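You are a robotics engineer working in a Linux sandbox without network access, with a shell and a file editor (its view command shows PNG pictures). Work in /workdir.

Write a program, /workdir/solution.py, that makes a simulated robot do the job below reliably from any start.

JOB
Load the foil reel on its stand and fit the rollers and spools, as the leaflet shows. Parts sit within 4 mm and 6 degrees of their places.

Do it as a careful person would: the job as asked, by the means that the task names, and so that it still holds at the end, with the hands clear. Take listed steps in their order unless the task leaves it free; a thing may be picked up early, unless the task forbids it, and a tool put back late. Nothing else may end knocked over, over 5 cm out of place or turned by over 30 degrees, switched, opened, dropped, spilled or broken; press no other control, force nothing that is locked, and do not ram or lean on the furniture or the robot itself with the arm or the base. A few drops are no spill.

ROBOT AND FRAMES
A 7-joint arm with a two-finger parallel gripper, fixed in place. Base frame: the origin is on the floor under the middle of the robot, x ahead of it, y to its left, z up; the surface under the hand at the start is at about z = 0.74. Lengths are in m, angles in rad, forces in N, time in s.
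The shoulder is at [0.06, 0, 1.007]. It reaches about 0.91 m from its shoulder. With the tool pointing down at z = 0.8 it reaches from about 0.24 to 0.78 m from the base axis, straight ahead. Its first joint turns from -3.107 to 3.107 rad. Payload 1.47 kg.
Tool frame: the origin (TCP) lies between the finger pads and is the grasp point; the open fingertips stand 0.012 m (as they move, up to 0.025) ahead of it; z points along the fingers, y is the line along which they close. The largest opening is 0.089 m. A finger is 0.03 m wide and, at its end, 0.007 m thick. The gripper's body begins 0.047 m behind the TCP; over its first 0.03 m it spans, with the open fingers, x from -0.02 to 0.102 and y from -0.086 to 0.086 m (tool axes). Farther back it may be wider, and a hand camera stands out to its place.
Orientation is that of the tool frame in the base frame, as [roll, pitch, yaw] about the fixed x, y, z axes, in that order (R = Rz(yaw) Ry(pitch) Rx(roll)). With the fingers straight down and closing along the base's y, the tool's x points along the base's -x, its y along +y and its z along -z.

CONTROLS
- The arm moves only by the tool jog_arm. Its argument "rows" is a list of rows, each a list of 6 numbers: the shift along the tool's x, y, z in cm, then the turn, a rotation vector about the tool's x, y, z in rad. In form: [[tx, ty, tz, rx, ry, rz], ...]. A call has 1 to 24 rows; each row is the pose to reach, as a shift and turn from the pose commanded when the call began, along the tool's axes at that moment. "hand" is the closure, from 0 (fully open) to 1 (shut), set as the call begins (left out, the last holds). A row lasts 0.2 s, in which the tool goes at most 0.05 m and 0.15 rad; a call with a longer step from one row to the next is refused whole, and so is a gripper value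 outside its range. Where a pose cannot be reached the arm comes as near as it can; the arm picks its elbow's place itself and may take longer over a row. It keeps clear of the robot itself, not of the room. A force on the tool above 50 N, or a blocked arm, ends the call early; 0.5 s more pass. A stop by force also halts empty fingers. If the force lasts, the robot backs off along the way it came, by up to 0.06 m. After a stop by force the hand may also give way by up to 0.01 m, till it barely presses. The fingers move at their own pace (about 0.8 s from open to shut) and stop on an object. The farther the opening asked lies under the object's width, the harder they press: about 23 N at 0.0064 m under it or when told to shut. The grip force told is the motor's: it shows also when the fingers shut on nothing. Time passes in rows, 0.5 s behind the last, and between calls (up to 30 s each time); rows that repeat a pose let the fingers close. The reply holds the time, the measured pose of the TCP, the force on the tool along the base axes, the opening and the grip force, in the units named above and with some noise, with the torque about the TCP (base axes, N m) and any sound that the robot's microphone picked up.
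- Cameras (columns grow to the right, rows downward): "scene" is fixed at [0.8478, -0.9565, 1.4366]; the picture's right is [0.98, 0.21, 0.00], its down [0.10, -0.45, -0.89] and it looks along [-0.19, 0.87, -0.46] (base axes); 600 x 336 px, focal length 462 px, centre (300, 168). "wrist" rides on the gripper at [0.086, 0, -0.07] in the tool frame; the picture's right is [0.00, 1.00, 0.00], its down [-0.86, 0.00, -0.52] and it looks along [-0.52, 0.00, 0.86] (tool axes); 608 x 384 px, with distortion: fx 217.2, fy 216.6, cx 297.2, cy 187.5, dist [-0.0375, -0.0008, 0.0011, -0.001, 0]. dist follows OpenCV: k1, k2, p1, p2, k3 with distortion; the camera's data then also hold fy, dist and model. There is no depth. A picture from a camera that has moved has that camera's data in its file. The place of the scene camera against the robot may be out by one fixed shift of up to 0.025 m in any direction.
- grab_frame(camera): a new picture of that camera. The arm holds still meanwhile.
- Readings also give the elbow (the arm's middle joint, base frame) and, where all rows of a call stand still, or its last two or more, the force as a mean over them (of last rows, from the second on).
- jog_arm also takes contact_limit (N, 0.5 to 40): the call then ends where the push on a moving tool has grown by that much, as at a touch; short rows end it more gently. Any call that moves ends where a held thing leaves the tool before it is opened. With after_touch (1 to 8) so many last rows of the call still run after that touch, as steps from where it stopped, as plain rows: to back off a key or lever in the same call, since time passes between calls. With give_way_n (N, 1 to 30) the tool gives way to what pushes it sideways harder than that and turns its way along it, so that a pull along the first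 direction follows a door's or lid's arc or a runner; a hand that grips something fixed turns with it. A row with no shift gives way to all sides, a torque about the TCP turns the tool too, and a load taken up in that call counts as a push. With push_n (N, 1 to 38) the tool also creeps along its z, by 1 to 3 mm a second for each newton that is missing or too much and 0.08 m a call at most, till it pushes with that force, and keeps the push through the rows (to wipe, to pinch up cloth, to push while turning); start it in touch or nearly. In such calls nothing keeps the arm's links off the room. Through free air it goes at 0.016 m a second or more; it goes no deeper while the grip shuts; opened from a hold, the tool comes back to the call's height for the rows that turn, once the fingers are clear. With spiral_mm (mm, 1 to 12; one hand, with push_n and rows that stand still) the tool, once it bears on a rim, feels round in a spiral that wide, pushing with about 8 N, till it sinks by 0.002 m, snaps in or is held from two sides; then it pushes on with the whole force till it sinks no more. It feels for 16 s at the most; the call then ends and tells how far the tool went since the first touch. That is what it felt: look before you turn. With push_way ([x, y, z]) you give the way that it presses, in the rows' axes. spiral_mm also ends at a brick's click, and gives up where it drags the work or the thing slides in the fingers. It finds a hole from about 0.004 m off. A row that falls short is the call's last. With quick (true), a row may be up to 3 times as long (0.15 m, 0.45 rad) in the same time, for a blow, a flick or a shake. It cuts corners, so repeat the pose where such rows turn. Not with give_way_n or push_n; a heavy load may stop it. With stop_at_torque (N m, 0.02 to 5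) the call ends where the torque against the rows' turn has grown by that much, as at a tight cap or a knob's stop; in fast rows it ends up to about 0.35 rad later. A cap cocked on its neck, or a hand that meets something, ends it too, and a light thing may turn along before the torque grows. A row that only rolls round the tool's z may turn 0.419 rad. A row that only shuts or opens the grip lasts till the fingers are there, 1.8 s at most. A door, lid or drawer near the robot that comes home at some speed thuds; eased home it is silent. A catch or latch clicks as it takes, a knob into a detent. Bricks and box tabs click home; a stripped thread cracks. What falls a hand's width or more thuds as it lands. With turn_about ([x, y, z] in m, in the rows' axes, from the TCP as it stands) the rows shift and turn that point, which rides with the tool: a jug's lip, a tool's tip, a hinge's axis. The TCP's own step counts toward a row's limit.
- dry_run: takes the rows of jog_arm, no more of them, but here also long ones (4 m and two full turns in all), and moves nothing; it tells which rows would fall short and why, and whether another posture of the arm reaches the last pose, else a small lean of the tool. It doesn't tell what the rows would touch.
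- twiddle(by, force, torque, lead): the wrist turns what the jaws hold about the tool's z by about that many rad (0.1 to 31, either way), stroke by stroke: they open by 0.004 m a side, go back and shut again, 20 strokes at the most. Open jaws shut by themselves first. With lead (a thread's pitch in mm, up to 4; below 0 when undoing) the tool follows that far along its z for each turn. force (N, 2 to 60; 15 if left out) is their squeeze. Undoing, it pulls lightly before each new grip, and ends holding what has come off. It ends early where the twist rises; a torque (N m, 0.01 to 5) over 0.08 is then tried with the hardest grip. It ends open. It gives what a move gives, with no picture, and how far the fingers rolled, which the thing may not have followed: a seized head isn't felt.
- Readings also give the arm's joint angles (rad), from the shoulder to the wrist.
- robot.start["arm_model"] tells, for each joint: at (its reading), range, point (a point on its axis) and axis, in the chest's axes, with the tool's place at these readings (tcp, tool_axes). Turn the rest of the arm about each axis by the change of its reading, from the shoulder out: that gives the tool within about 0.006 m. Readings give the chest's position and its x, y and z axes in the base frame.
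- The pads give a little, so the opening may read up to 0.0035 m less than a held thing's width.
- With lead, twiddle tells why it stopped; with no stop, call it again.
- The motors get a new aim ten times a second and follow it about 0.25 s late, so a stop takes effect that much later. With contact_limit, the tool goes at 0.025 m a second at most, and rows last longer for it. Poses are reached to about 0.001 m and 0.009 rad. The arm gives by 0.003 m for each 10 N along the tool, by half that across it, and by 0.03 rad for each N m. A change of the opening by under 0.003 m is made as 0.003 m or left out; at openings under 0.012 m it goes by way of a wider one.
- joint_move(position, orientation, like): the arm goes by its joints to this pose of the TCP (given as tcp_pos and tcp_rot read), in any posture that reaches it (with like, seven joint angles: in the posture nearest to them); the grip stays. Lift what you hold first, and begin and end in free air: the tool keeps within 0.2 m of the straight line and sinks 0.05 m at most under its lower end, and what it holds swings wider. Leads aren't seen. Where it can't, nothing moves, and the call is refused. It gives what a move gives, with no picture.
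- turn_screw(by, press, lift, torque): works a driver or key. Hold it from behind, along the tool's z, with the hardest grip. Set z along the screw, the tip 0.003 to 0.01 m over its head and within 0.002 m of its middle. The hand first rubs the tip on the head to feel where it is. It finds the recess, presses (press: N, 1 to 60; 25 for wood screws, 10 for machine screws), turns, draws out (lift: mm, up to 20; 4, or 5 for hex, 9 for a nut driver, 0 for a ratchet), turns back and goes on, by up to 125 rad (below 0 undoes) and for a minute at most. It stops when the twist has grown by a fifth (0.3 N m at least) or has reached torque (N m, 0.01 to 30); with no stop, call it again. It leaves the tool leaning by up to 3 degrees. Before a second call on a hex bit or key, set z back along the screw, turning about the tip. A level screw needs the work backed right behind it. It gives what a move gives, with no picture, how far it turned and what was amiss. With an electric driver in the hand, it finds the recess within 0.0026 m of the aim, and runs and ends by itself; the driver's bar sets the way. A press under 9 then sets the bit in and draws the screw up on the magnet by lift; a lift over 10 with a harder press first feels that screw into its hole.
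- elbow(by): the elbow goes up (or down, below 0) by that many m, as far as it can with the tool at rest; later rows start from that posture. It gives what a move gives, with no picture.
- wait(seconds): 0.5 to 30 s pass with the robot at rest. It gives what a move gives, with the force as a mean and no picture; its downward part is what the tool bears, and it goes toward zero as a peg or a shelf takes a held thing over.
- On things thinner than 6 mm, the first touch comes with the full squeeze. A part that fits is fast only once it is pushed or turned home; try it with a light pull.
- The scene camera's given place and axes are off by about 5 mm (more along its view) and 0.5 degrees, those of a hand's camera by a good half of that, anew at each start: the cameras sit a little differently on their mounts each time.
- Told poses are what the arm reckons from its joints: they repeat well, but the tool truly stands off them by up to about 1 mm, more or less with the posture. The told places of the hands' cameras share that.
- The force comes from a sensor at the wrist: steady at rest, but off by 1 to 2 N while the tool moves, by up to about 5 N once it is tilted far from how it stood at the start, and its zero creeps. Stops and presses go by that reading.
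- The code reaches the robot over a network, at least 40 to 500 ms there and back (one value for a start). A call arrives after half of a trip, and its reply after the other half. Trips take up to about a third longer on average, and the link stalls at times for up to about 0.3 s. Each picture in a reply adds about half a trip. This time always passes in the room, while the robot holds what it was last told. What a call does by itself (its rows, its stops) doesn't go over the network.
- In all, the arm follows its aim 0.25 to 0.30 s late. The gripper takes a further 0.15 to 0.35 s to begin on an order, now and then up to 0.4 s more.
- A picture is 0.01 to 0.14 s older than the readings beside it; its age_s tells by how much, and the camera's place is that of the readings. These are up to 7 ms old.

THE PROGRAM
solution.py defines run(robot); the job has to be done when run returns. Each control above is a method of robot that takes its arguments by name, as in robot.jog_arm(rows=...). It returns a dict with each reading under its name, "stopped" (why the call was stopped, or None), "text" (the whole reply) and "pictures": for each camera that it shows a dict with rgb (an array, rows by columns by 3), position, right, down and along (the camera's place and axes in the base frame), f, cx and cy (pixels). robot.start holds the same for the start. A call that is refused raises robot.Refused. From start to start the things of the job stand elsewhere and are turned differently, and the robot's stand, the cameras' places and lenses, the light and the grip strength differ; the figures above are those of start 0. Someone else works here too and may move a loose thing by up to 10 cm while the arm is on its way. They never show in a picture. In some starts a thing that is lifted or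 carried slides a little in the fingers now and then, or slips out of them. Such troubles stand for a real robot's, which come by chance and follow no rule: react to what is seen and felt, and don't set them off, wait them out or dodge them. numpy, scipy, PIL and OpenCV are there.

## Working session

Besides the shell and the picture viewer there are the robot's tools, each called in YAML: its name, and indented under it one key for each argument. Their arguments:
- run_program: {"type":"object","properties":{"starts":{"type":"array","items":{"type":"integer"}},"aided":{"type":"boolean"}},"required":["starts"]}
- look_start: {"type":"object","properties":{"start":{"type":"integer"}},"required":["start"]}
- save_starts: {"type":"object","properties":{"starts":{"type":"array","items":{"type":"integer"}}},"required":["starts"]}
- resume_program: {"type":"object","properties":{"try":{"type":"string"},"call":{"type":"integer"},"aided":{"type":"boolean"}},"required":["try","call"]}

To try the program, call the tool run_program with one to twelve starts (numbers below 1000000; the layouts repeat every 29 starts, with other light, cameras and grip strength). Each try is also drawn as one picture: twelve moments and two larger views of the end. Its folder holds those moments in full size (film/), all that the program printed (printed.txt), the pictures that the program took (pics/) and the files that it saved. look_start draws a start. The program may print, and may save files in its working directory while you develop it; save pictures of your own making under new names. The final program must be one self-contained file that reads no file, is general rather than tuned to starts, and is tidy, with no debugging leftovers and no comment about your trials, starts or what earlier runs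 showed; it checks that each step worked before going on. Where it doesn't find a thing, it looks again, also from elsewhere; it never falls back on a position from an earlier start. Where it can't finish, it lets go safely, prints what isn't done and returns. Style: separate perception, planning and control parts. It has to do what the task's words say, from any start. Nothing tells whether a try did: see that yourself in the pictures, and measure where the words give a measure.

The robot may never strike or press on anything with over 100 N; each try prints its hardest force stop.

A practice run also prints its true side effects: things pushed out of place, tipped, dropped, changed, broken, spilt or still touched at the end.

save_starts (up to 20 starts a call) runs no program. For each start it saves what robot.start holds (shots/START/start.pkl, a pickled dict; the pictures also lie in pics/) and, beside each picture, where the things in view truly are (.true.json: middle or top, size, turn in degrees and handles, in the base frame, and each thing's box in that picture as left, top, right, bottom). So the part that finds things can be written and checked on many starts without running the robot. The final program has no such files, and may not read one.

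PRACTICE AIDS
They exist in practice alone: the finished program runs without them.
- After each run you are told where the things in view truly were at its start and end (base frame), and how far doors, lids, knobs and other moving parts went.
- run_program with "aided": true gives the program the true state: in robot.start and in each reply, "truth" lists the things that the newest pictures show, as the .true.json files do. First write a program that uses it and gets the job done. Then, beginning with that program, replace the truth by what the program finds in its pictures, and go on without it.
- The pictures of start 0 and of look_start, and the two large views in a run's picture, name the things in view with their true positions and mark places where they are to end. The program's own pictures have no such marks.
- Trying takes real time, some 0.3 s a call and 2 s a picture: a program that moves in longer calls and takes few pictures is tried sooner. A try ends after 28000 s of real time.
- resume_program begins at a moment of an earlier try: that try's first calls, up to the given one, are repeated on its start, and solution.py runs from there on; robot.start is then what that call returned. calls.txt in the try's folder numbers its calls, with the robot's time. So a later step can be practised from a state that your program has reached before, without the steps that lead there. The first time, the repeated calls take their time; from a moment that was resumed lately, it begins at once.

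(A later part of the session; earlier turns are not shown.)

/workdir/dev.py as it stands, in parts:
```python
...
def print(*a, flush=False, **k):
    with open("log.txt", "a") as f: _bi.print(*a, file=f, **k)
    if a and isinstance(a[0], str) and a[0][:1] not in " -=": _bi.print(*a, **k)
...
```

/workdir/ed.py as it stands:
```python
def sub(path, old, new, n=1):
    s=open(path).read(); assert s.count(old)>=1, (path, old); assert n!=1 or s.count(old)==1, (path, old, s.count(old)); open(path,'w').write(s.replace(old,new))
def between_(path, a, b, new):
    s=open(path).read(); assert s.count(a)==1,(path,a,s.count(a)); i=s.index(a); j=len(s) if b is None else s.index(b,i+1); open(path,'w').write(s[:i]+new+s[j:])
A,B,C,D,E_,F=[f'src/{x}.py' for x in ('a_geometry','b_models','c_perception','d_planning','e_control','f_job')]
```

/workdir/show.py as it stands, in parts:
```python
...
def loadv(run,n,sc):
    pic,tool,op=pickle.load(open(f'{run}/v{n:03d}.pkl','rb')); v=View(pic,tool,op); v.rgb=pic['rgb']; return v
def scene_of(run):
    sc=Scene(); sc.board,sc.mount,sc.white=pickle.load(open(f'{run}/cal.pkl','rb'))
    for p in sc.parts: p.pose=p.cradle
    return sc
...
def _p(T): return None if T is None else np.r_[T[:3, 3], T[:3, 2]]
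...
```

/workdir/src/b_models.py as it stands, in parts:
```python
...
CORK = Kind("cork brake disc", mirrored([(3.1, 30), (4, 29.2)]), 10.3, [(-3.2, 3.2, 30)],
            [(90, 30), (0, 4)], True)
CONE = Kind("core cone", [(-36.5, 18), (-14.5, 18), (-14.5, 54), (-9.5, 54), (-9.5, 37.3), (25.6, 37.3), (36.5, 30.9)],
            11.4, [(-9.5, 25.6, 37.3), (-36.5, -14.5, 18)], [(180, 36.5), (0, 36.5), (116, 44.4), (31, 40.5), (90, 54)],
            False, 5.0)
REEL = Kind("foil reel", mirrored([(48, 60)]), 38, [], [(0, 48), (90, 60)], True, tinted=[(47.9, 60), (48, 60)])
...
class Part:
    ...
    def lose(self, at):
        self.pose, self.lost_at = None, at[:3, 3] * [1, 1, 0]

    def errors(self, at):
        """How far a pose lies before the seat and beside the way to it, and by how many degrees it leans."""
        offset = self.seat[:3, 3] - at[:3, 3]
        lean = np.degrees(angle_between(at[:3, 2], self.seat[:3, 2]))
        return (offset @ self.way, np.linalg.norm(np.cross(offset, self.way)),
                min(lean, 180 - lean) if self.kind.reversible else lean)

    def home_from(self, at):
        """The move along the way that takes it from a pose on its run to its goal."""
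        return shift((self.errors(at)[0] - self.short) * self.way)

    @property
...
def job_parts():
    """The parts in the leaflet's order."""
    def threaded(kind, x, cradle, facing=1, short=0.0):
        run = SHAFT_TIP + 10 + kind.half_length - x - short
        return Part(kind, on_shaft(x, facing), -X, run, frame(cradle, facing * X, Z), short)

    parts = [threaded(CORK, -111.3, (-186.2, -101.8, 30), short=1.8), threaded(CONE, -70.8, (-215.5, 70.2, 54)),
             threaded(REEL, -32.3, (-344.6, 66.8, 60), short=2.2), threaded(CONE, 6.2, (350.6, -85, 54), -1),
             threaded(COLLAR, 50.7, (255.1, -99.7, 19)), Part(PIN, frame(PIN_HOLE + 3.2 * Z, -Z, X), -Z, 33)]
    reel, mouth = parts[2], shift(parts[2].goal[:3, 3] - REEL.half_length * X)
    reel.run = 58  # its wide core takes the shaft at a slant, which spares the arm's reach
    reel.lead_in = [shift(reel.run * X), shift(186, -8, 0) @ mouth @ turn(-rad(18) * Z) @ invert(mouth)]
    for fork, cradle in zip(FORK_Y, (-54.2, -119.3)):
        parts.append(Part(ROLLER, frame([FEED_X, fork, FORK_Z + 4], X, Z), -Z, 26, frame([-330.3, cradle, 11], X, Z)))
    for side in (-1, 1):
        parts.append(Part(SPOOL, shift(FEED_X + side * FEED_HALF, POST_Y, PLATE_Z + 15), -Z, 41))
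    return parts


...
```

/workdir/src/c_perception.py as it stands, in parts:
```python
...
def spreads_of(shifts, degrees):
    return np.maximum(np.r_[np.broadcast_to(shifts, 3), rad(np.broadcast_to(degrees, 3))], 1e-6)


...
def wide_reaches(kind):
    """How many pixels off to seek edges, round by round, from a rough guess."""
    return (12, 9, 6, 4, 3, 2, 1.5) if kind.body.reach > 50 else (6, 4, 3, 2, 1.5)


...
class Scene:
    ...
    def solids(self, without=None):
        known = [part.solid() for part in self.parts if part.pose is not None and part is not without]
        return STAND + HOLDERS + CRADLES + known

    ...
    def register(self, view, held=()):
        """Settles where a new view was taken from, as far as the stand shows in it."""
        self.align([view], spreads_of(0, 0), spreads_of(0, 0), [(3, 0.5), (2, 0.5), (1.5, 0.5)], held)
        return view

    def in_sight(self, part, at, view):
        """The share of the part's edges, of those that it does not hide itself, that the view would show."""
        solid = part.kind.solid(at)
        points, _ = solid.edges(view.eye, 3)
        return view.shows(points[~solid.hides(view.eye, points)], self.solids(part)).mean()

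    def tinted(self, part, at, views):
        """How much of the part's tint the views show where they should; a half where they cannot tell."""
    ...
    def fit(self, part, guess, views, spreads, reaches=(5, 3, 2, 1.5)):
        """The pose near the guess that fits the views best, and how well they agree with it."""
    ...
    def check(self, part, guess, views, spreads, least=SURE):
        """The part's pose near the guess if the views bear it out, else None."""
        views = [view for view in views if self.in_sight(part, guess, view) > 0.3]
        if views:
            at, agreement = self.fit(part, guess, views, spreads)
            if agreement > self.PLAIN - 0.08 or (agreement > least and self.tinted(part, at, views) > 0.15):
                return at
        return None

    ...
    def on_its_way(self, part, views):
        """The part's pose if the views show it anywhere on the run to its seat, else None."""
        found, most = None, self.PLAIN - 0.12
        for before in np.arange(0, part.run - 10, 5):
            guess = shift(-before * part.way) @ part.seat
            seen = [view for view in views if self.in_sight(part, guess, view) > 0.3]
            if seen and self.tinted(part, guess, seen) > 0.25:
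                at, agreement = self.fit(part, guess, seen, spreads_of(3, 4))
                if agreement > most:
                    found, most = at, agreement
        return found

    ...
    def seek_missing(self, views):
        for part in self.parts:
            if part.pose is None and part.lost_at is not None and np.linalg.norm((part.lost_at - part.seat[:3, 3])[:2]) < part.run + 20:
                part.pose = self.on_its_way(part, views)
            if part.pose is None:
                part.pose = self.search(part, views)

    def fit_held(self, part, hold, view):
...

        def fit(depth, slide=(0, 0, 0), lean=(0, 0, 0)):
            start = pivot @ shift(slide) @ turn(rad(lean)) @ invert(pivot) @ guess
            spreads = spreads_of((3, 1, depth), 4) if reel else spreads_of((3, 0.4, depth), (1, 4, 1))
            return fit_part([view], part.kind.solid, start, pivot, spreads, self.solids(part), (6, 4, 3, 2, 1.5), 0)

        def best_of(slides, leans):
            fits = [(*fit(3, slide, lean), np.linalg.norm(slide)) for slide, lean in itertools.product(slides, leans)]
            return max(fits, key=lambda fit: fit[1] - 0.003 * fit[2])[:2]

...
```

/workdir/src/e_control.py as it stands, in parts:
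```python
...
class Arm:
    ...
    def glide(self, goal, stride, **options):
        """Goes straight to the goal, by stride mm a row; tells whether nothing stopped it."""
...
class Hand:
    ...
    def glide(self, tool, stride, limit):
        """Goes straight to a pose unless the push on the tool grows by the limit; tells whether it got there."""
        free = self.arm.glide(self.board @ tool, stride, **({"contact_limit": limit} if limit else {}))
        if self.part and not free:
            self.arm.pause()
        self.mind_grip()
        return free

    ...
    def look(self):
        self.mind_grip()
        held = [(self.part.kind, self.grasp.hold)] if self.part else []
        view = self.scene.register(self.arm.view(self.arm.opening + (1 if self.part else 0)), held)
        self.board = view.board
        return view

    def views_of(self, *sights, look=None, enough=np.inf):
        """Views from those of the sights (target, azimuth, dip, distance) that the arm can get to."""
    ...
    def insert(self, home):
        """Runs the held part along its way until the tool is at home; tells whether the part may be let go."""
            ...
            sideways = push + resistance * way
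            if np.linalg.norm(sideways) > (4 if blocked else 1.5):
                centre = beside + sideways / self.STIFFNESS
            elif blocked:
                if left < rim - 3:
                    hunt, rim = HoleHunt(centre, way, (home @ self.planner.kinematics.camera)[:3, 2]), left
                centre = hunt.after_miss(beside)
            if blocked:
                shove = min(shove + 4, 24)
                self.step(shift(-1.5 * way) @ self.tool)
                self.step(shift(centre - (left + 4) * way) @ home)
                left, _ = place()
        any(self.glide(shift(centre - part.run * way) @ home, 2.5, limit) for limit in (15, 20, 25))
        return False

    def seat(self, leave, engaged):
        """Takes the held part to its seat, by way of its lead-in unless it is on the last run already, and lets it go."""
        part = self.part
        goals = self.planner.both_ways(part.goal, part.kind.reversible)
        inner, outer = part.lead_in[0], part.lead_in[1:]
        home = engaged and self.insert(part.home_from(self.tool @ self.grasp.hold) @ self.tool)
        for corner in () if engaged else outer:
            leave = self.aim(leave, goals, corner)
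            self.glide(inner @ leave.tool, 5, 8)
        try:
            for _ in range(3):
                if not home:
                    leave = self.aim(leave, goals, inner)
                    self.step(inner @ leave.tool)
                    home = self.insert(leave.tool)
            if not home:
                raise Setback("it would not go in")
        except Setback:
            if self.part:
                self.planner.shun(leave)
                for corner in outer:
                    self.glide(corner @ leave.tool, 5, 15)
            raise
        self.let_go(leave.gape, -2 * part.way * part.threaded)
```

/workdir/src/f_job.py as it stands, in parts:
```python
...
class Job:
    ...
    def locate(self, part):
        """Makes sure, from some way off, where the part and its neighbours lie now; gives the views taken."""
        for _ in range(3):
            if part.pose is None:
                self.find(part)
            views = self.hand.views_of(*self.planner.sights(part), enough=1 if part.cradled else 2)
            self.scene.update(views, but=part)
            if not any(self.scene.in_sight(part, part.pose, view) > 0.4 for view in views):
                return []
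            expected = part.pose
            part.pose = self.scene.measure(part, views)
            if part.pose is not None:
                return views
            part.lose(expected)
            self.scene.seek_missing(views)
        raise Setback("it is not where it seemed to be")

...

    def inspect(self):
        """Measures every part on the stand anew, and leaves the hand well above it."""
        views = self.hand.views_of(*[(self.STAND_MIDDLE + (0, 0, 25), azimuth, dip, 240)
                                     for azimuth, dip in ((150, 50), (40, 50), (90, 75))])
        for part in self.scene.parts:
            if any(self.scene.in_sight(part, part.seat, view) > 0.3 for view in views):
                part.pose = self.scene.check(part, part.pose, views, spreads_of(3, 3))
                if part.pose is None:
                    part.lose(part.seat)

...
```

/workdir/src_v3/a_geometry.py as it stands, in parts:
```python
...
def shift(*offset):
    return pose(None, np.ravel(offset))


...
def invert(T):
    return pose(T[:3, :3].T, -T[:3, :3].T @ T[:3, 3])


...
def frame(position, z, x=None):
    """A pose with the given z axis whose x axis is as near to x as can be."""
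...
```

```bash
cd /workdir && export OMP_NUM_THREADS=1 OPENBLAS_NUM_THREADS=1 && python - <<'E'
from ed import *
sub(C,'''        def fit(depth, slide=(0, 0, 0), lean=(0, 0, 0)):''','''        def fit(depth, slide=(0, 0, 0), lean=(0, 0, 0), wider=()):''')
sub(C,"self.solids(part), (6, 4, 3, 2, 1.5), 0)","self.solids(part), wider + (6, 4, 3, 2, 1.5), 0)")
sub(C,'''            fits = [(*fit(3, slide, lean), np.linalg.norm(slide)) for slide, lean in itertools.product(slides, leans)]''',
'''            wider = {CONE: (20, 14, 9), CORK: (10,)}.get(part.kind, ())  # these fill much of the picture
            fits = [(*fit(3, slide, lean, wider), np.linalg.norm(slide)) for slide, lean in itertools.product(slides, leans)]''')
E
(timeout 560 python t12.py cone,disc 'runs/020_start138' 'runs/020_start12[25]' > /tmp/a.txt &) ; timeout 500 python t12.py ' pin,llar,ller,pool' 'runs/020_start12[259]' ; sleep 20; cat /tmp/a.txt
```

```text
020_start122 v40 collar [-0.2 -0.5 -0.2  0.  -0.  -0. ] 0.1s : 0.5(2s) 3.0(0s) 0.9(0s) 0.1(2s)
020_start122 v62 ck pin [-0.3  0.3  0.1  0.   0.  -0. ] 8.6s : 5.8(9s) 2.7(8s) 4.4(8s) 3.8(7s)
020_start122 v66 ck pin [-0.9 -0.  -1.   0.   0.   0. ] 0.0s : 1.2(2s) 2.6(0s) 2.4(3s) 3.1(3s)
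020_start122 v84 roller [ 0.1  0.8  0.1  0.  -0.  -0. ] 18.0s : 3.3(17s) 3.1(17s) 3.9(13s) 3.8(12s)
020_start122 v88 roller [-0.5  0.1 -0.4 -0.   0.   0. ] 0.1s : 0.4(0s) 0.2(2s) 0.1(2s) 5.4(0s)
020_start122 v98  spool [ 0.1  0.7  0.  -0.   0.   0. ] 0.1s : 1.7(3s) 1.5(0s) 1.7(3s) 1.7(3s)
020_start122 v103  spool [-0.  -0.1 -0.1  0.  -0.   0. ] 0.1s : 4.7(0s) 6.6(3s) 2.3(0s) 7.0(2s)
020_start125 v28 collar [-0.5  0.4 -0.5  0.   0.  -0. ] 0.1s : 0.5(2s) 3.3(0s) 0.3(2s) 0.3(3s)
020_start125 v34 ck pin [-0.  -0.4 -0.7  0.  -0.  -0.1] 0.1s : 2.8(2s) 3.7(2s) 1.7(2s) 2.7(2s)
020_start125 v38 ck pin [-0.8  0.5 -0.5  0.   0.   0. ] 0.1s : 3.7(0s) 2.5(2s) 2.2(3s) 2.6(2s)
020_start125 v42 roller [ 0.5 -0.2  0.5 -0.   0.  -0. ] 15.7s : 2.3(14s) 0.0(13s) 0.0(14s) 3.7(18s)
020_start125 v46 roller [ 0.5 -0.6  0.5 -0.   0.   0. ] 0.1s : 0.4(2s) 1.3(2s) 3.0(0s) 5.5(0s)
020_start125 v51  spool [-0.3  0.1 -0.3  0.   0.   0. ] 0.0s : 1.2(8s) 1.9(7s) 2.6(0s) 1.1(7s)
020_start125 v56  spool [-0.6 -0.6 -0.6 -0.   0.   0. ] 0.0s : 2.3(0s) 2.6(0s) 1.7(7s) 2.0(8s)
020_start129 v26 collar [-0.3 -0.8 -0.3 -0.  -0.  -0. ] 0.1s : 0.8(2s) 0.8(2s) 0.8(0s) 2.7(0s)
020_start129 v31 ck pin [-0.3 -0.4 -0.3 -0.  -0.  -0. ] 0.0s : 2.4(0s) 14.5(0s) 0.2(0s) 1.9(1s)
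020_start129 v45 ck pin [ 0.6 -1.   0.8  0.  -0.   0. ] 0.0s : 1.0(1s) 1.3(0s) 0.3(2s) 0.8(2s)
020_start129 v54 ck pin [-0.2  0.4 -0.2  0.  -0.  -0. ] 0.1s : 14.4(2s) 12.4(0s) 19.2(2s) 16.6(1s)
020_start129 v58 ck pin [-0.8  0.5  1.9  0.   0.   0.1] 0.0s : 1.1(2s) 2.2(0s) 1.0(2s) 0.2(0s)
020_start129 v62 roller [ 0.7 -0.5  0.7  0.  -0.   0. ] 0.1s : 1.5(3s) 2.3(2s) 0.6(2s) 2.0(0s)
020_start129 v66 roller [-0.4 -0.8 -0.4 -0.   0.   0. ] 0.1s : 7.4(0s) 7.1(0s) 1.0(2s) 4.2(0s)
020_start129 v71  spool [-0.3 -0.4 -0.1 -0.   0.   0. ] 0.0s : 4.3(2s) 4.9(0s) 7.8(0s) 3.8(2s)
020_start129 v75  spool [-0.8  0.  -0.8  0.   0.   0. ] 0.0s : 10.1(7s) 2.1(0s) 6.3(0s) 10.1(2s)
020_start129 v85  spool [-0.2 -0.  -0.2 -0.  -0.   0. ] 0.1s : 2.6(10s) 2.9(11s) 3.7(7s) 2.1(2s)
brass collar 12 none 0 >2mm 3 med 0.76 t 1.3
lock pin 32 none 0 >2mm 21 med 2.55 t 2.1
guide roller 24 none 0 >2mm 13 med 2.29 t 5.8
edge spool 28 none 0 >2mm 20 med 2.59 t 3.3
020_start122 v9 e disc [-0.3  0.2 -0.4 -0.   0.  -0. ] 0.1s : 0.3(8s) 0.4(0s) 3.8(7s) 0.0(7s)
020_start122 v13 e cone [ 0.5 -0.1  0.8  0.  -0.  -0. ] 0.1s : 0.7(8s) 0.7(0s) 0.7(8s) 0.7(0s)
020_start122 v36 e cone [ 0.5  0.4  0.7  0.   0.  -0. ] 0.1s : 0.3(28s) 0.4(30s) 0.4(30s) 0.5(25s)
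020_start125 v9 e disc [-0.1 -0.5 -0.2 -0.   0.   0. ] 0.1s : 1.3(4s) 0.9(3s) 1.1(3s) 0.9(3s)
020_start125 v13 e cone [-0.5  0.5 -0.   0.  -0.  -0. ] 0.1s : 0.9(4s) 0.9(6s) 0.9(5s) 0.9(7s)
020_start125 v24 e cone [-0.2 -0.  -0.4  0.   0.  -0. ] 0.1s : 1.0(4s) 1.0(0s) 1.0(4s) 1.0(5s)
020_start138 v9 e disc [-0. -0. -0.  0.  0.  0.] 0.1s : 0.0(0s) 0.3(8s) 0.4(8s) 1.5(0s)
020_start138 v14 e cone [ 0.1  0.   2.9  0.   0.  -0. ] 5.1s : 0.0(5s) 0.0(0s) 0.0(5s) 0.0(6s)
020_start138 v30 e cone [ 0.1  0.2 -0.2 -0.   0.   0. ] 0.1s : 0.1(0s) 0.1(5s) 0.1(5s) 0.1(5s)
cork brake disc 12 none 0 >2mm 1 med 0.64 t 4.3
core cone 24 none 0 >2mm 0 med 0.58 t 8.1
```

```bash
cd /workdir && for s in 126 122 128; do echo "=== $s"; grep -v "register\|trace\|view\|insert" runs/020_start$s/log.txt | awk '/: lock pin/{f=1} /: guide roller/{f=0} f' | cut -c1-220 | head -48; done
```

```text
=== 126
-- call 208 t=553: lock pin
    settle at=[440.67  -1.62   4.85  -0.57   0.73   0.36] merit=0.65
    check lock pin at=[440.66  -1.6    4.86  -0.57   0.73   0.36] d=[-0.01  0.02  0.01] agree=0.54
== lock pin 0.9s NONE
== lock pin 6.8s G1.9 [-28.     0.    22.08   1.     0.     0.  ] take z[ 0.06  0.48 -0.88] x[-0.57  0.73  0.36] c0.7 leave z[-0.  0. -1.] x[-1.  0.  0.] c0.0
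    opening 11.4 -> 11.3 F=0.1
    check lock pin at=[440.79  -1.65   4.86  -0.57   0.74   0.35] d=[ 0.13 -0.06  0.  ] agree=0.53
    check lock pin at=[440.74  -1.59   4.81  -0.57   0.74   0.35] d=[-0.05  0.06 -0.05] agree=0.52
    opening 0.0 -> 0.0 F=16.1
    opening 11.4 -> 10.8 F=0.0
lock pin: the fingers did not close on it.
-- call 225 t=597: lock pin
    settle at=[437.83  -3.01   6.86  -0.62   0.71   0.33] merit=0.25
    check lock pin at=None d=None agree=0.25
    search lock pin at=[448.61   6.84   0.14  -0.6    0.78   0.17] t=3.02
    settle at=[448.68   7.4   -0.06  -0.6    0.79   0.11] merit=0.63
    check lock pin at=[448.66   7.42  -0.05  -0.6    0.79   0.11] d=[-0.02  0.02  0.  ] agree=0.53
== lock pin 0.7s NONE
== lock pin 0.8s NONE
lock pin: no grasp reaches it.
-- call 240 t=631: lock pin
    search lock pin at=[448.24   6.02   0.69  -0.6    0.74   0.29] t=4.26
    settle at=[449.69   6.1   -0.83  -0.61   0.77   0.2 ] merit=0.59
    check lock pin at=[449.72   6.11  -0.87  -0.61   0.77   0.2 ] d=[ 0.03  0.01 -0.04] agree=0.52
== lock pin 0.5s NONE
== lock pin 0.7s NONE
lock pin: no grasp reaches it.
-- call 249 t=658: lock pin
    search lock pin at=[448.43   5.6   -0.23  -0.54   0.84  -0.02] t=4.02
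    settle at=[448.73   7.18  -0.42  -0.59   0.8    0.12] merit=0.67
    check lock pin at=[448.75   7.17  -0.43  -0.59   0.8    0.12] d=[ 0.03 -0.01 -0.  ] agree=0.54
== lock pin 0.9s NONE
== lock pin 0.9s NONE
lock pin: no grasp reaches it.
-- call 258 t=683: lock pin
    search lock pin at=[449.96   4.86  -2.82  -0.48   0.86  -0.19] t=3.94
    settle at=[452.12   6.72  -5.    -0.48   0.86  -0.16] merit=0.47
    check lock pin at=[452.14   6.85  -5.13  -0.49   0.86  -0.15] d=[ 0.02  0.13 -0.13] agree=0.39
== lock pin 0.7s NONE
== lock pin 0.6s NONE
lock pin: no grasp reaches it.
-- call 267 t=709: lock pin
    search lock pin at=[448.56   5.6   -1.14  -0.56   0.83  -0.03] t=3.99
    settle at=[449.01   7.25  -0.7   -0.59   0.8    0.11] merit=0.66
    check lock pin at=[449.01   7.25  -0.69  -0.59   0.8    0.11] d=[-0.    0.    0.01] agree=0.54
== lock pin 0.8s NONE
== lock pin 1.1s NONE
lock pin: no grasp reaches it.
=== 122
-- call 245 t=612: lock pin
    check edge spool at=[304.1   31.33  14.5   -0.    -0.01   1.  ] d=[-0.94  0.3  -0.5 ] agree=0.71
    settle at=[459.1   93.69  -5.     0.11   0.98  -0.16] merit=0.71
    check lock pin at=[459.35  93.66  -5.13   0.12   0.98  -0.16] d=[ 0.25 -0.04 -0.13] agree=0.47
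== lock pin 1.3s NONE
== lock pin 3.3s NONE
lock pin: no grasp reaches it.
-- call 253 t=625: lock pin
    search lock pin at=[459.37  93.64  -5.     0.12   0.98  -0.16] t=2.47
    check edge spool at=[303.96  31.4   14.12  -0.    -0.01   1.  ] d=[-1.08  0.37 -0.88] agree=0.74
    settle at=[459.56  93.3   -5.     0.12   0.98  -0.16] merit=0.66
    check lock pin at=[459.55  93.36  -5.19   0.12   0.98  -0.15] d=[-0.01  0.06 -0.19] agree=0.46
== lock pin 0.4s NONE
== lock pin 0.6s NONE
lock pin: no grasp reaches it.
-- call 265 t=653: lock pin
    search lock pin at=[459.89  93.24  -5.     0.13   0.98  -0.16] t=1.0
    check edge spool at=[303.96  31.4   14.16  -0.    -0.     1.  ] d=[-1.07  0.37 -0.84] agree=0.67
    settle at=[459.45  93.32  -5.     0.12   0.98  -0.16] merit=0.72
    check lock pin at=[459.42  93.38  -5.16   0.12   0.98  -0.15] d=[-0.04  0.05 -0.16] agree=0.51
== lock pin 0.6s NONE
== lock pin 0.8s NONE
lock pin: no grasp reaches it.
-- call 277 t=675: lock pin
    search lock pin at=[459.37  93.49  -5.     0.1    0.98  -0.16] t=1.02
    check edge spool at=[303.97  31.38  14.46  -0.    -0.     1.  ] d=[-1.07  0.35 -0.54] agree=0.72
    settle at=[459.52  93.35  -5.     0.12   0.98  -0.16] merit=0.74
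    check lock pin at=[459.32  93.45  -5.     0.11   0.98  -0.15] d=[-0.21  0.1  -0.  ] agree=0.64
== lock pin 0.7s NONE
== lock pin 1.0s NONE
lock pin: no grasp reaches it.
-- call 289 t=699: lock pin
    search lock pin at=[459.87  93.39  -5.     0.12   0.98  -0.16] t=0.93
    check edge spool at=[304.35  31.44  14.46  -0.01  -0.01   1.  ] d=[-0.69  0.4  -0.54] agree=0.68
    settle at=[459.37  93.5   -5.     0.12   0.98  -0.16] merit=0.7
    check lock pin at=[459.35  93.4   -4.95   0.12   0.98  -0.15] d=[-0.02 -0.09  0.05] agree=0.5
== lock pin 0.4s NONE
== lock pin 0.8s G3.0 [-19.5    0.     9.32   0.5    0.     0.87] take z[ 0.09  0.78 -0.63] x[0.07 0.62 0.78] c2.8 leave z[-0.61  0.61 -0.5 ] x[-0.35  0.35  0.87] c0.5
    opening 8.4 -> 8.4 F=0.0
    check lock pin at=[459.52  92.98  -4.96   0.09   0.98  -0.16] d=[ 0.18 -0.43 -0.01] agree=0.44
    check lock pin at=[459.3   93.17  -4.87   0.11   0.98  -0.15] d=[-0.22  0.19  0.09] agree=0.46
    opening 0.0 -> 4.7 F=21.1
    gripped opening=4.7 force=[-0.1  0.8  0.4] q=[-0.09  1.52 -0.    0.44  0.99  0.71 -1.39]
    fit_held firm=0.59 loose=0.55 slide=[ 0.02  0.49 -0.76]
    held d=[-0.17  0.36  0.04 -0.22  0.85  0.13] agree=0.21 t=10.73
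    STOP stopped in row 11: the force on the tool changed by as much as was ask [-1.0, 0.1, -0.6]
    opening 13.4 -> 12.7 F=0.1
-- call 325 t=779: lock pin
=== 128
-- call 194 t=477: lock pin
    settle at=[453.47  93.    -3.     0.09   1.     0.  ] merit=0.79
    check lock pin at=[453.43  93.09  -3.14   0.09   1.     0.01] d=[-0.03  0.09 -0.14] agree=0.71
== lock pin 1.1s NONE
== lock pin 3.5s NONE
lock pin: no grasp reaches it.
-- call 199 t=488: lock pin
    search lock pin at=[452.39  92.91  -3.     0.11   0.99   0.  ] t=2.51
    settle at=[453.57  93.01  -3.     0.09   1.     0.  ] merit=0.75
    check lock pin at=[452.91  93.1   -3.     0.06   1.     0.01] d=[-0.65  0.09  0.  ] agree=0.65
== lock pin 0.5s NONE
== lock pin 1.0s NONE
lock pin: no grasp reaches it.
-- call 209 t=512: lock pin
    search lock pin at=[453.02  92.75  -3.     0.1    1.     0.  ] t=1.06
    settle at=[453.44  92.95  -3.     0.11   0.99   0.  ] merit=0.72
    check lock pin at=[453.36  92.97  -3.05   0.1    0.99   0.  ] d=[-0.09  0.02 -0.05] agree=0.53
== lock pin 0.3s NONE
== lock pin 0.7s NONE
lock pin: no grasp reaches it.
-- call 219 t=532: lock pin
    search lock pin at=[452.82  92.69  -3.     0.09   1.     0.  ] t=1.29
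    settle at=[453.08  92.87  -3.     0.09   1.     0.  ] merit=0.74
    check lock pin at=[453.05  92.9   -2.97   0.09   1.     0.01] d=[-0.03  0.03  0.03] agree=0.57
== lock pin 0.5s NONE
== lock pin 1.0s NONE
lock pin: no grasp reaches it.
-- call 229 t=551: lock pin
    search lock pin at=[452.52  92.46  -3.     0.1    1.    -0.  ] t=2.94
    settle at=[453.56  93.04  -3.     0.09   1.     0.  ] merit=0.77
    check lock pin at=[453.48  93.09  -3.16   0.09   1.     0.  ] d=[-0.08  0.05 -0.16] agree=0.57
== lock pin 0.5s NONE
== lock pin 0.7s NONE
lock pin: no grasp reaches it.
-- call 239 t=573: lock pin
    search lock pin at=[452.38  92.85  -3.     0.07   1.     0.  ] t=2.5
    settle at=[452.86  92.84  -3.     0.07   1.     0.  ] merit=0.71
    check lock pin at=[452.87  92.83  -2.98   0.07   1.     0.  ] d=[ 0.01 -0.01  0.02] agree=0.53
== lock pin 0.6s NONE
== lock pin 1.0s NONE
lock pin: no grasp reaches it.
-- call 249 t=594: lock pin
    search lock pin at=[452.9   92.61  -3.     0.07   1.     0.  ] t=0.86
    settle at=[452.92  93.    -3.     0.08   1.     0.  ] merit=0.7
    check lock pin at=[452.9   93.06  -3.     0.08   1.     0.01] d=[-0.02  0.06  0.  ] agree=0.52
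== lock pin 0.5s NONE
== lock pin 1.1s NONE
lock pin: no grasp reaches it.
```

```bash
cd /workdir && export OMP_NUM_THREADS=1 OPENBLAS_NUM_THREADS=1 && python - <<'E'
from ed import *
sub(B,"(-344.6, 66.8, 60), short=2.2)","(-344.6, 66.8, 60))")
sub(B,'''        """The move along the way that takes it from a pose on its run to its goal."""
        return shift((self.errors(at)[0] - self.short) * self.way)
''','''        """The least move that takes it from a pose near its run to its goal."""
        axis = self.goal[:3, 2] * np.sign(self.goal[:3, 2] @ at[:3, 2])
        return frame(self.goal[:3, 3], axis, at[:3, 0]) @ invert(at)
''')
sub(C,'''            if agreement > self.PLAIN - 0.08 or (agreement > least and self.tinted(part, at, views) > 0.15):
                return at
''','''            plain = self.PLAIN - (0.2 if part.seated else 0.08)  # its neighbours on the stand hide much of its tint
            if agreement > plain or (agreement > least and self.tinted(part, at, views) > 0.15):
                return at
''')
sub(C,"at, agreement = self.fit(part, guess, seen, spreads_of(3, 4))","at, agreement = self.fit(part, guess, seen, spreads_of(3, 4), wide_reaches(part.kind))")
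sub(E_,'''        home = engaged and self.insert(part.home_from(self.tool @ self.grasp.hold) @ self.tool)
''','''        home = False
        if engaged:
            goal = part.home_from(self.tool @ self.grasp.hold) @ self.tool
            self.glide(shift(((self.tool - goal)[:3, 3] @ part.way) * part.way) @ goal, 1, 10)
            home = self.insert(goal)
''')
sub(E_,"shove = min(shove + 4, 24)","shove = min(shove + 3, 18)")
between_(F,"        expected = part.pose\n        part.pose = self.scene.check(part, expected, [self.hand.look()]","    def inspect(self)",'''        expected, views = part.pose, [self.hand.look()]
        part.pose = self.scene.check(part, expected, views, spreads_of(2, 2))
        for azimuth, dip in ((150, 55), (60, 55)):
            if not part.seated:
                part.pose = expected
                views += self.hand.views_of((expected[:3, 3], azimuth, dip, 140 + part.kind.body.reach))
                part.pose = self.scene.check(part, expected, views[-1:], spreads_of(3, 3))
        if part.pose is None:
            part.lose(expected)
            self.scene.seek_missing(views)

''')
E
python - <<'E'
from show import *
from show import _p
run='runs/020_start138'; sc=scene_of(run)
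for p in sc.parts[:2]: p.pose=p.seat
p=sc.parts[2]; p.pose=p.seat
vs=[sc.register(loadv(run,n,sc)) for n in (37,38,39)]
p.pose=None
t=time.time(); print(_p(sc.on_its_way(p,vs)),time.time()-t)
for b in (0,5,10):
    g=shift(-b*p.way)@p.seat; print([round(sc.in_sight(p,g,v),2) for v in vs],sc.tinted(p,g,vs)); r=sc.fit(p,g,vs,spreads_of(3,4),wide_reaches(REEL)); print(_p(r[0]),r[1],sc.tinted(p,r[0],vs))
E
```

```text
[-27.7   79.79  91.58   1.    -0.02  -0.08] 0.5955607891082764
[np.float64(0.91), np.float64(0.91), np.float64(0.55)] 0.3592592592592593
[-30.48  79.63  92.36   1.    -0.05  -0.01] 0.3152767563958941 0.3212616822429907
[np.float64(0.9), np.float64(0.9), np.float64(0.72)] 0.29882604055496265
[-27.7   79.79  91.58   1.    -0.02  -0.08] 0.6448128100545578 0.47619047619047616
[np.float64(0.89), np.float64(0.9), np.float64(0.74)] 0.2644889357218124
[-27.69  79.79  91.59   1.    -0.02  -0.08] 0.6439079938342643 0.4782608695652174
```

```bash
cd /workdir; wc -l src/*.py; cat build.sh; cat src/a_geometry.py
```

```text
   245 src/a_geometry.py
   241 src/b_models.py
   556 src/c_perception.py
   619 src/d_planning.py
   357 src/e_control.py
   159 src/f_job.py
  2177 total
#!/bin/bash
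cd /workdir; cat src/[a-f]_*.py > solution.py; for f in "$@"; do cat $f >> solution.py; done; python -m py_compile solution.py && wc -l solution.py
"""Loads the foil reel on its stand and fits the rollers and spools.

Lengths are in mm and poses are 4 x 4 matrices, except where the robot is called.
The board frame has x along the shaft (towards its free end), y from the spool
posts towards the shaft and z up; its origin lies under the middle of the board.
"""
import contextlib
import copy
import functools
import itertools

import cv2
import numpy as np
from scipy import ndimage
from scipy.spatial.transform import Rotation

# =============================================================================
# Geometry
# =============================================================================

X, Y, Z = np.eye(3)
rad = np.radians


def unit(v):
    v = np.asarray(v, float)
    return v / np.maximum(np.linalg.norm(v, axis=-1, keepdims=True), 1e-12)


def pose(rotation=None, position=(0, 0, 0)):
    T = np.eye(4)
    if rotation is not None:
        T[:3, :3] = rotation
    T[:3, 3] = position
    return T


def shift(*offset):
    return pose(None, np.ravel(offset))


def turn(vector):
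    return pose(cv2.Rodrigues(np.asarray(vector, float))[0])


def turn_vector(T):
    return Rotation.from_matrix(T[:3, :3]).as_rotvec()


def invert(T):
    return pose(T[:3, :3].T, -T[:3, :3].T @ T[:3, 3])


def apply(T, points):
    return np.asarray(points, float) @ T[:3, :3].T + T[:3, 3]


def nudge(six):
    """The pose made of a shift (first three) and a rotation vector (last three)."""
    return shift(six[:3]) @ turn(six[3:])


def frame(position, z, x=None):
    """A pose with the given z axis whose x axis is as near to x as can be."""
    z = unit(z)
    if x is None or abs(unit(x) @ z) > 0.999:
        x = np.eye(3)[np.argmin(np.abs(z))]
    y = unit(np.cross(z, x))
    return pose(np.column_stack([np.cross(y, z), y, z]), position)


def angle_between(a, b):
    return float(np.arccos(np.clip(unit(a) @ unit(b), -1, 1)))


def angle_of(A, B):
    """The angle by which one pose is turned against the other."""
    return float(np.linalg.norm(turn_vector(invert(A) @ B)))


def is_close(A, B, distance, degrees):
    return np.linalg.norm((A - B)[:3, 3]) < distance and angle_of(A, B) < rad(degrees)


def heading(azimuth, dip):
    return np.array([np.cos(rad(dip)) * np.cos(rad(azimuth)), np.cos(rad(dip)) * np.sin(rad(azimuth)), -np.sin(rad(dip))])


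def between(A, B, share):
    T = A @ turn(share * turn_vector(invert(A) @ B))
    T[:3, 3] = A[:3, 3] + share * (B[:3, 3] - A[:3, 3])
    return T


def tool_pose(reading):
    return pose(Rotation.from_euler("xyz", reading["tcp_rot"]).as_matrix(), 1000 * np.array(reading["tcp_pos"]))


def segment_samples(a, b, spacing):
    count = max(1, int(round(np.linalg.norm(b - a) / spacing)))
    share = (np.arange(count)[:, None] + 0.5) / count
    return a + share * (b - a), np.tile(unit(b - a), (count, 1))


class Lathe:
    """A solid of revolution about its z axis, from a list of (z, radius)."""

    def __init__(self, profile, bore=0.0, at=None):
        self.profile = np.array(profile, float)
        self.bore = bore
        self.at = np.eye(4) if at is None else at
        self.back = invert(self.at)
        self.bands = [(z0, r0, z1, r1) for (z0, r0), (z1, r1)
                      in zip(self.profile, self.profile[1:]) if z1 > z0]
        low, high = self.profile[[0, -1], 0]
        self.middle = apply(self.at, [0, 0, (low + high) / 2])
        radius = self.profile[:, 1].max()
        self.reach = np.hypot((high - low) / 2, radius)
        self.corners = apply(self.at, list(itertools.product((-radius, radius), (-radius, radius), (low, high))))

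    def edges(self, eye, spacing):
        """Points and tangents along the rims and along the outline seen from eye."""
        eye = apply(self.back, eye)
        rims = list(self.profile)
        if self.bore:
            rims += [(self.profile[0, 0], self.bore), (self.profile[-1, 0], self.bore)]
        pieces = []
        for z, r in rims:
            a = np.linspace(0, 2 * np.pi, max(12, int(2 * np.pi * r / spacing)), endpoint=False)
            ring = np.column_stack([np.cos(a), np.sin(a), 0 * a])
            pieces.append((r * ring + z * Z, np.cross(Z, ring)))
        for z0, r0, z1, r1 in self.bands:
            cosine = (r0 + (r1 - r0) * (eye[2] - z0) / (z1 - z0)) / max(np.hypot(*eye[:2]), 1e-6)
            if abs(cosine) < 1 and z1 - z0 > 2:
                for a in np.arctan2(eye[1], eye[0]) + np.arccos(cosine) * np.array([-1, 1]):
                    out = np.array([np.cos(a), np.sin(a), 0])
                    pieces.append(segment_samples(r0 * out + z0 * Z, r1 * out + z1 * Z, spacing))
        points, tangents = (np.vstack(part) for part in zip(*pieces))
        return apply(self.at, points), tangents @ self.at[:3, :3].T

    def hides(self, eye, points, skin=0.2):
        start = apply(self.back, points)
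        way = apply(self.back, eye) - start
        rise = np.where(np.abs(way[:, 2]) < 1e-9, 1e-9, way[:, 2])
        hidden = np.zeros(len(start), bool)
        for z0, r0, z1, r1 in self.bands:
            slope = (r1 - r0) / (z1 - z0)
            t0, t1 = (z0 + skin / 4 - start[:, 2]) / rise, (z1 - skin / 4 - start[:, 2]) / rise
            enter, leave = np.maximum(np.minimum(t0, t1), 0), np.minimum(np.maximum(t0, t1), 1)
            r, dr = r0 - skin + slope * (start[:, 2] - z0), slope * rise
            a = way[:, 0] ** 2 + way[:, 1] ** 2 - dr ** 2
            b = start[:, 0] * way[:, 0] + start[:, 1] * way[:, 1] - r * dr
            c = start[:, 0] ** 2 + start[:, 1] ** 2 - r ** 2
            for t in (enter, leave, np.clip(-b / np.maximum(a, 1e-9), enter, leave)):
                hidden |= (enter < leave) & (a * t * t + 2 * b * t + c < 0)
        return hidden

    def distance(self, points):
        local = apply(self.back, points)
        z, rho = local[..., 2], np.hypot(local[..., 0], local[..., 1])
        nearest = np.inf
        for z0, r0, z1, r1 in self.bands:
            across = rho - np.interp(z, [z0, z1], [r0, r1])
            if self.bore:
                across = np.maximum(across, self.bore - rho)
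            along = np.maximum(z0 - z, z - z1)
            outside = np.hypot(np.maximum(across, 0), np.maximum(along, 0))
            nearest = np.minimum(nearest, outside + np.minimum(np.maximum(across, along), 0))
        return nearest

    def hulls(self):
        """Sets of points whose convex hulls make up the solid."""
        ring = np.array([(np.cos(a), np.sin(a), 0) for a in np.arange(16) * np.pi / 8])
        return [apply(self.at, np.vstack([r0 * ring + z0 * Z, r1 * ring + z1 * Z])) for z0, r0, z1, r1 in self.bands]

    def surface(self, spacing):
        outline = np.vstack([[self.profile[0, 0], self.bore], self.profile, [self.profile[-1, 0], self.bore]])
        points = []
        for a, b in zip(outline, outline[1:]):
            for z, r in np.linspace(a, b, int(np.linalg.norm(b - a) / spacing) + 1, endpoint=False):
                angles = np.linspace(0, 2 * np.pi, max(6, int(2 * np.pi * r / spacing)), endpoint=False)
                points.append(np.column_stack([r * np.cos(angles), r * np.sin(angles), z + 0 * angles]))
        return apply(self.at, np.vstack(points))


class Prism:
    """A convex polygon in its xy plane, drawn out from z = low to z = high."""

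    def __init__(self, polygon, low, high, at=None):
        self.polygon = np.array(polygon, float)
        self.low, self.high = low, high
        self.at = np.eye(4) if at is None else at
        self.back = invert(self.at)
        sides = np.roll(self.polygon, -1, 0) - self.polygon
        normals = unit(sides[:, ::-1] * [1, -1])
        normals *= np.sign(np.sum(normals * (self.polygon - self.polygon.mean(0)), 1))[:, None]
        self.normals = np.vstack([np.column_stack([normals, np.zeros(len(normals))]), -Z, Z])
        self.offsets = np.r_[np.sum(normals * self.polygon, 1), -low, high]
        self.floor, self.roof = (np.column_stack([self.polygon, np.full(len(normals), z)]) for z in (low, high))
        self.corners = apply(self.at, np.vstack([self.floor, self.roof]))
        self.middle = self.corners.mean(0)
        self.reach = np.linalg.norm(self.corners - self.middle, axis=1).max()

    def edges(self, eye, spacing):
        ends = list(zip(self.roof, np.roll(self.roof, -1, 0)))
        if self.high > self.low:
            ends += list(zip(self.floor, np.roll(self.floor, -1, 0))) + list(zip(self.floor, self.roof))
        points, tangents = (np.vstack(part) for part in zip(*(segment_samples(a, b, spacing) for a, b in ends)))
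        return apply(self.at, points), tangents @ self.at[:3, :3].T

    def hides(self, eye, points, skin=0.2):
        start = apply(self.back, points)
        gap = self.offsets - skin - start @ self.normals.T
        rate = (apply(self.back, eye) - start) @ self.normals.T
        t = gap / np.where(np.abs(rate) < 1e-9, 1e-9, rate)
        enter = np.where(rate < -1e-9, t, 0).max(1)
        leave = np.where(rate < -1e-9, 1, t).min(1)
        return np.maximum(enter, 0) < np.minimum(leave, 1)

    def distance(self, points):
        gaps = apply(self.back, points) @ self.normals.T - self.offsets
        across, along = gaps[..., :-2].max(-1), gaps[..., -2:].max(-1)
        return np.hypot(np.maximum(across, 0), np.maximum(along, 0)) + np.minimum(np.maximum(across, along), 0)

    @property
    def hulls(self):
        return [self.corners]

    def surface(self, spacing):
        def steps(a, b):
            return np.linspace(a, b, int(np.ceil(np.linalg.norm(np.subtract(b, a)) / spacing)) + 1)
        rim = np.vstack([steps(a, b)[:-1] for a, b in zip(self.polygon, np.roll(self.polygon, -1, 0))])
        low, high = self.polygon.min(0), self.polygon.max(0)
        grid = np.array(list(itertools.product(steps(low[0], high[0]), steps(low[1], high[1]))))
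        grid = grid[(grid @ self.normals[:-2, :2].T - self.offsets[:-2]).max(1) < -spacing / 3]
        layers = [(rim, z) for z in steps(self.low, self.high)] + [(grid, self.low), (grid, self.high)]
        return apply(self.at, np.vstack([np.column_stack([flat, np.full(len(flat), z)]) for flat, z in layers]))


def box(x0, x1, y0, y1, z0, z1):
    return Prism([(x0, y0), (x1, y0), (x1, y1), (x0, y1)], z0, z1)


ALONG_X = frame([0, 0, 0], X, Y)  # turns a solid's z into x, and its xy plane into the yz plane
```

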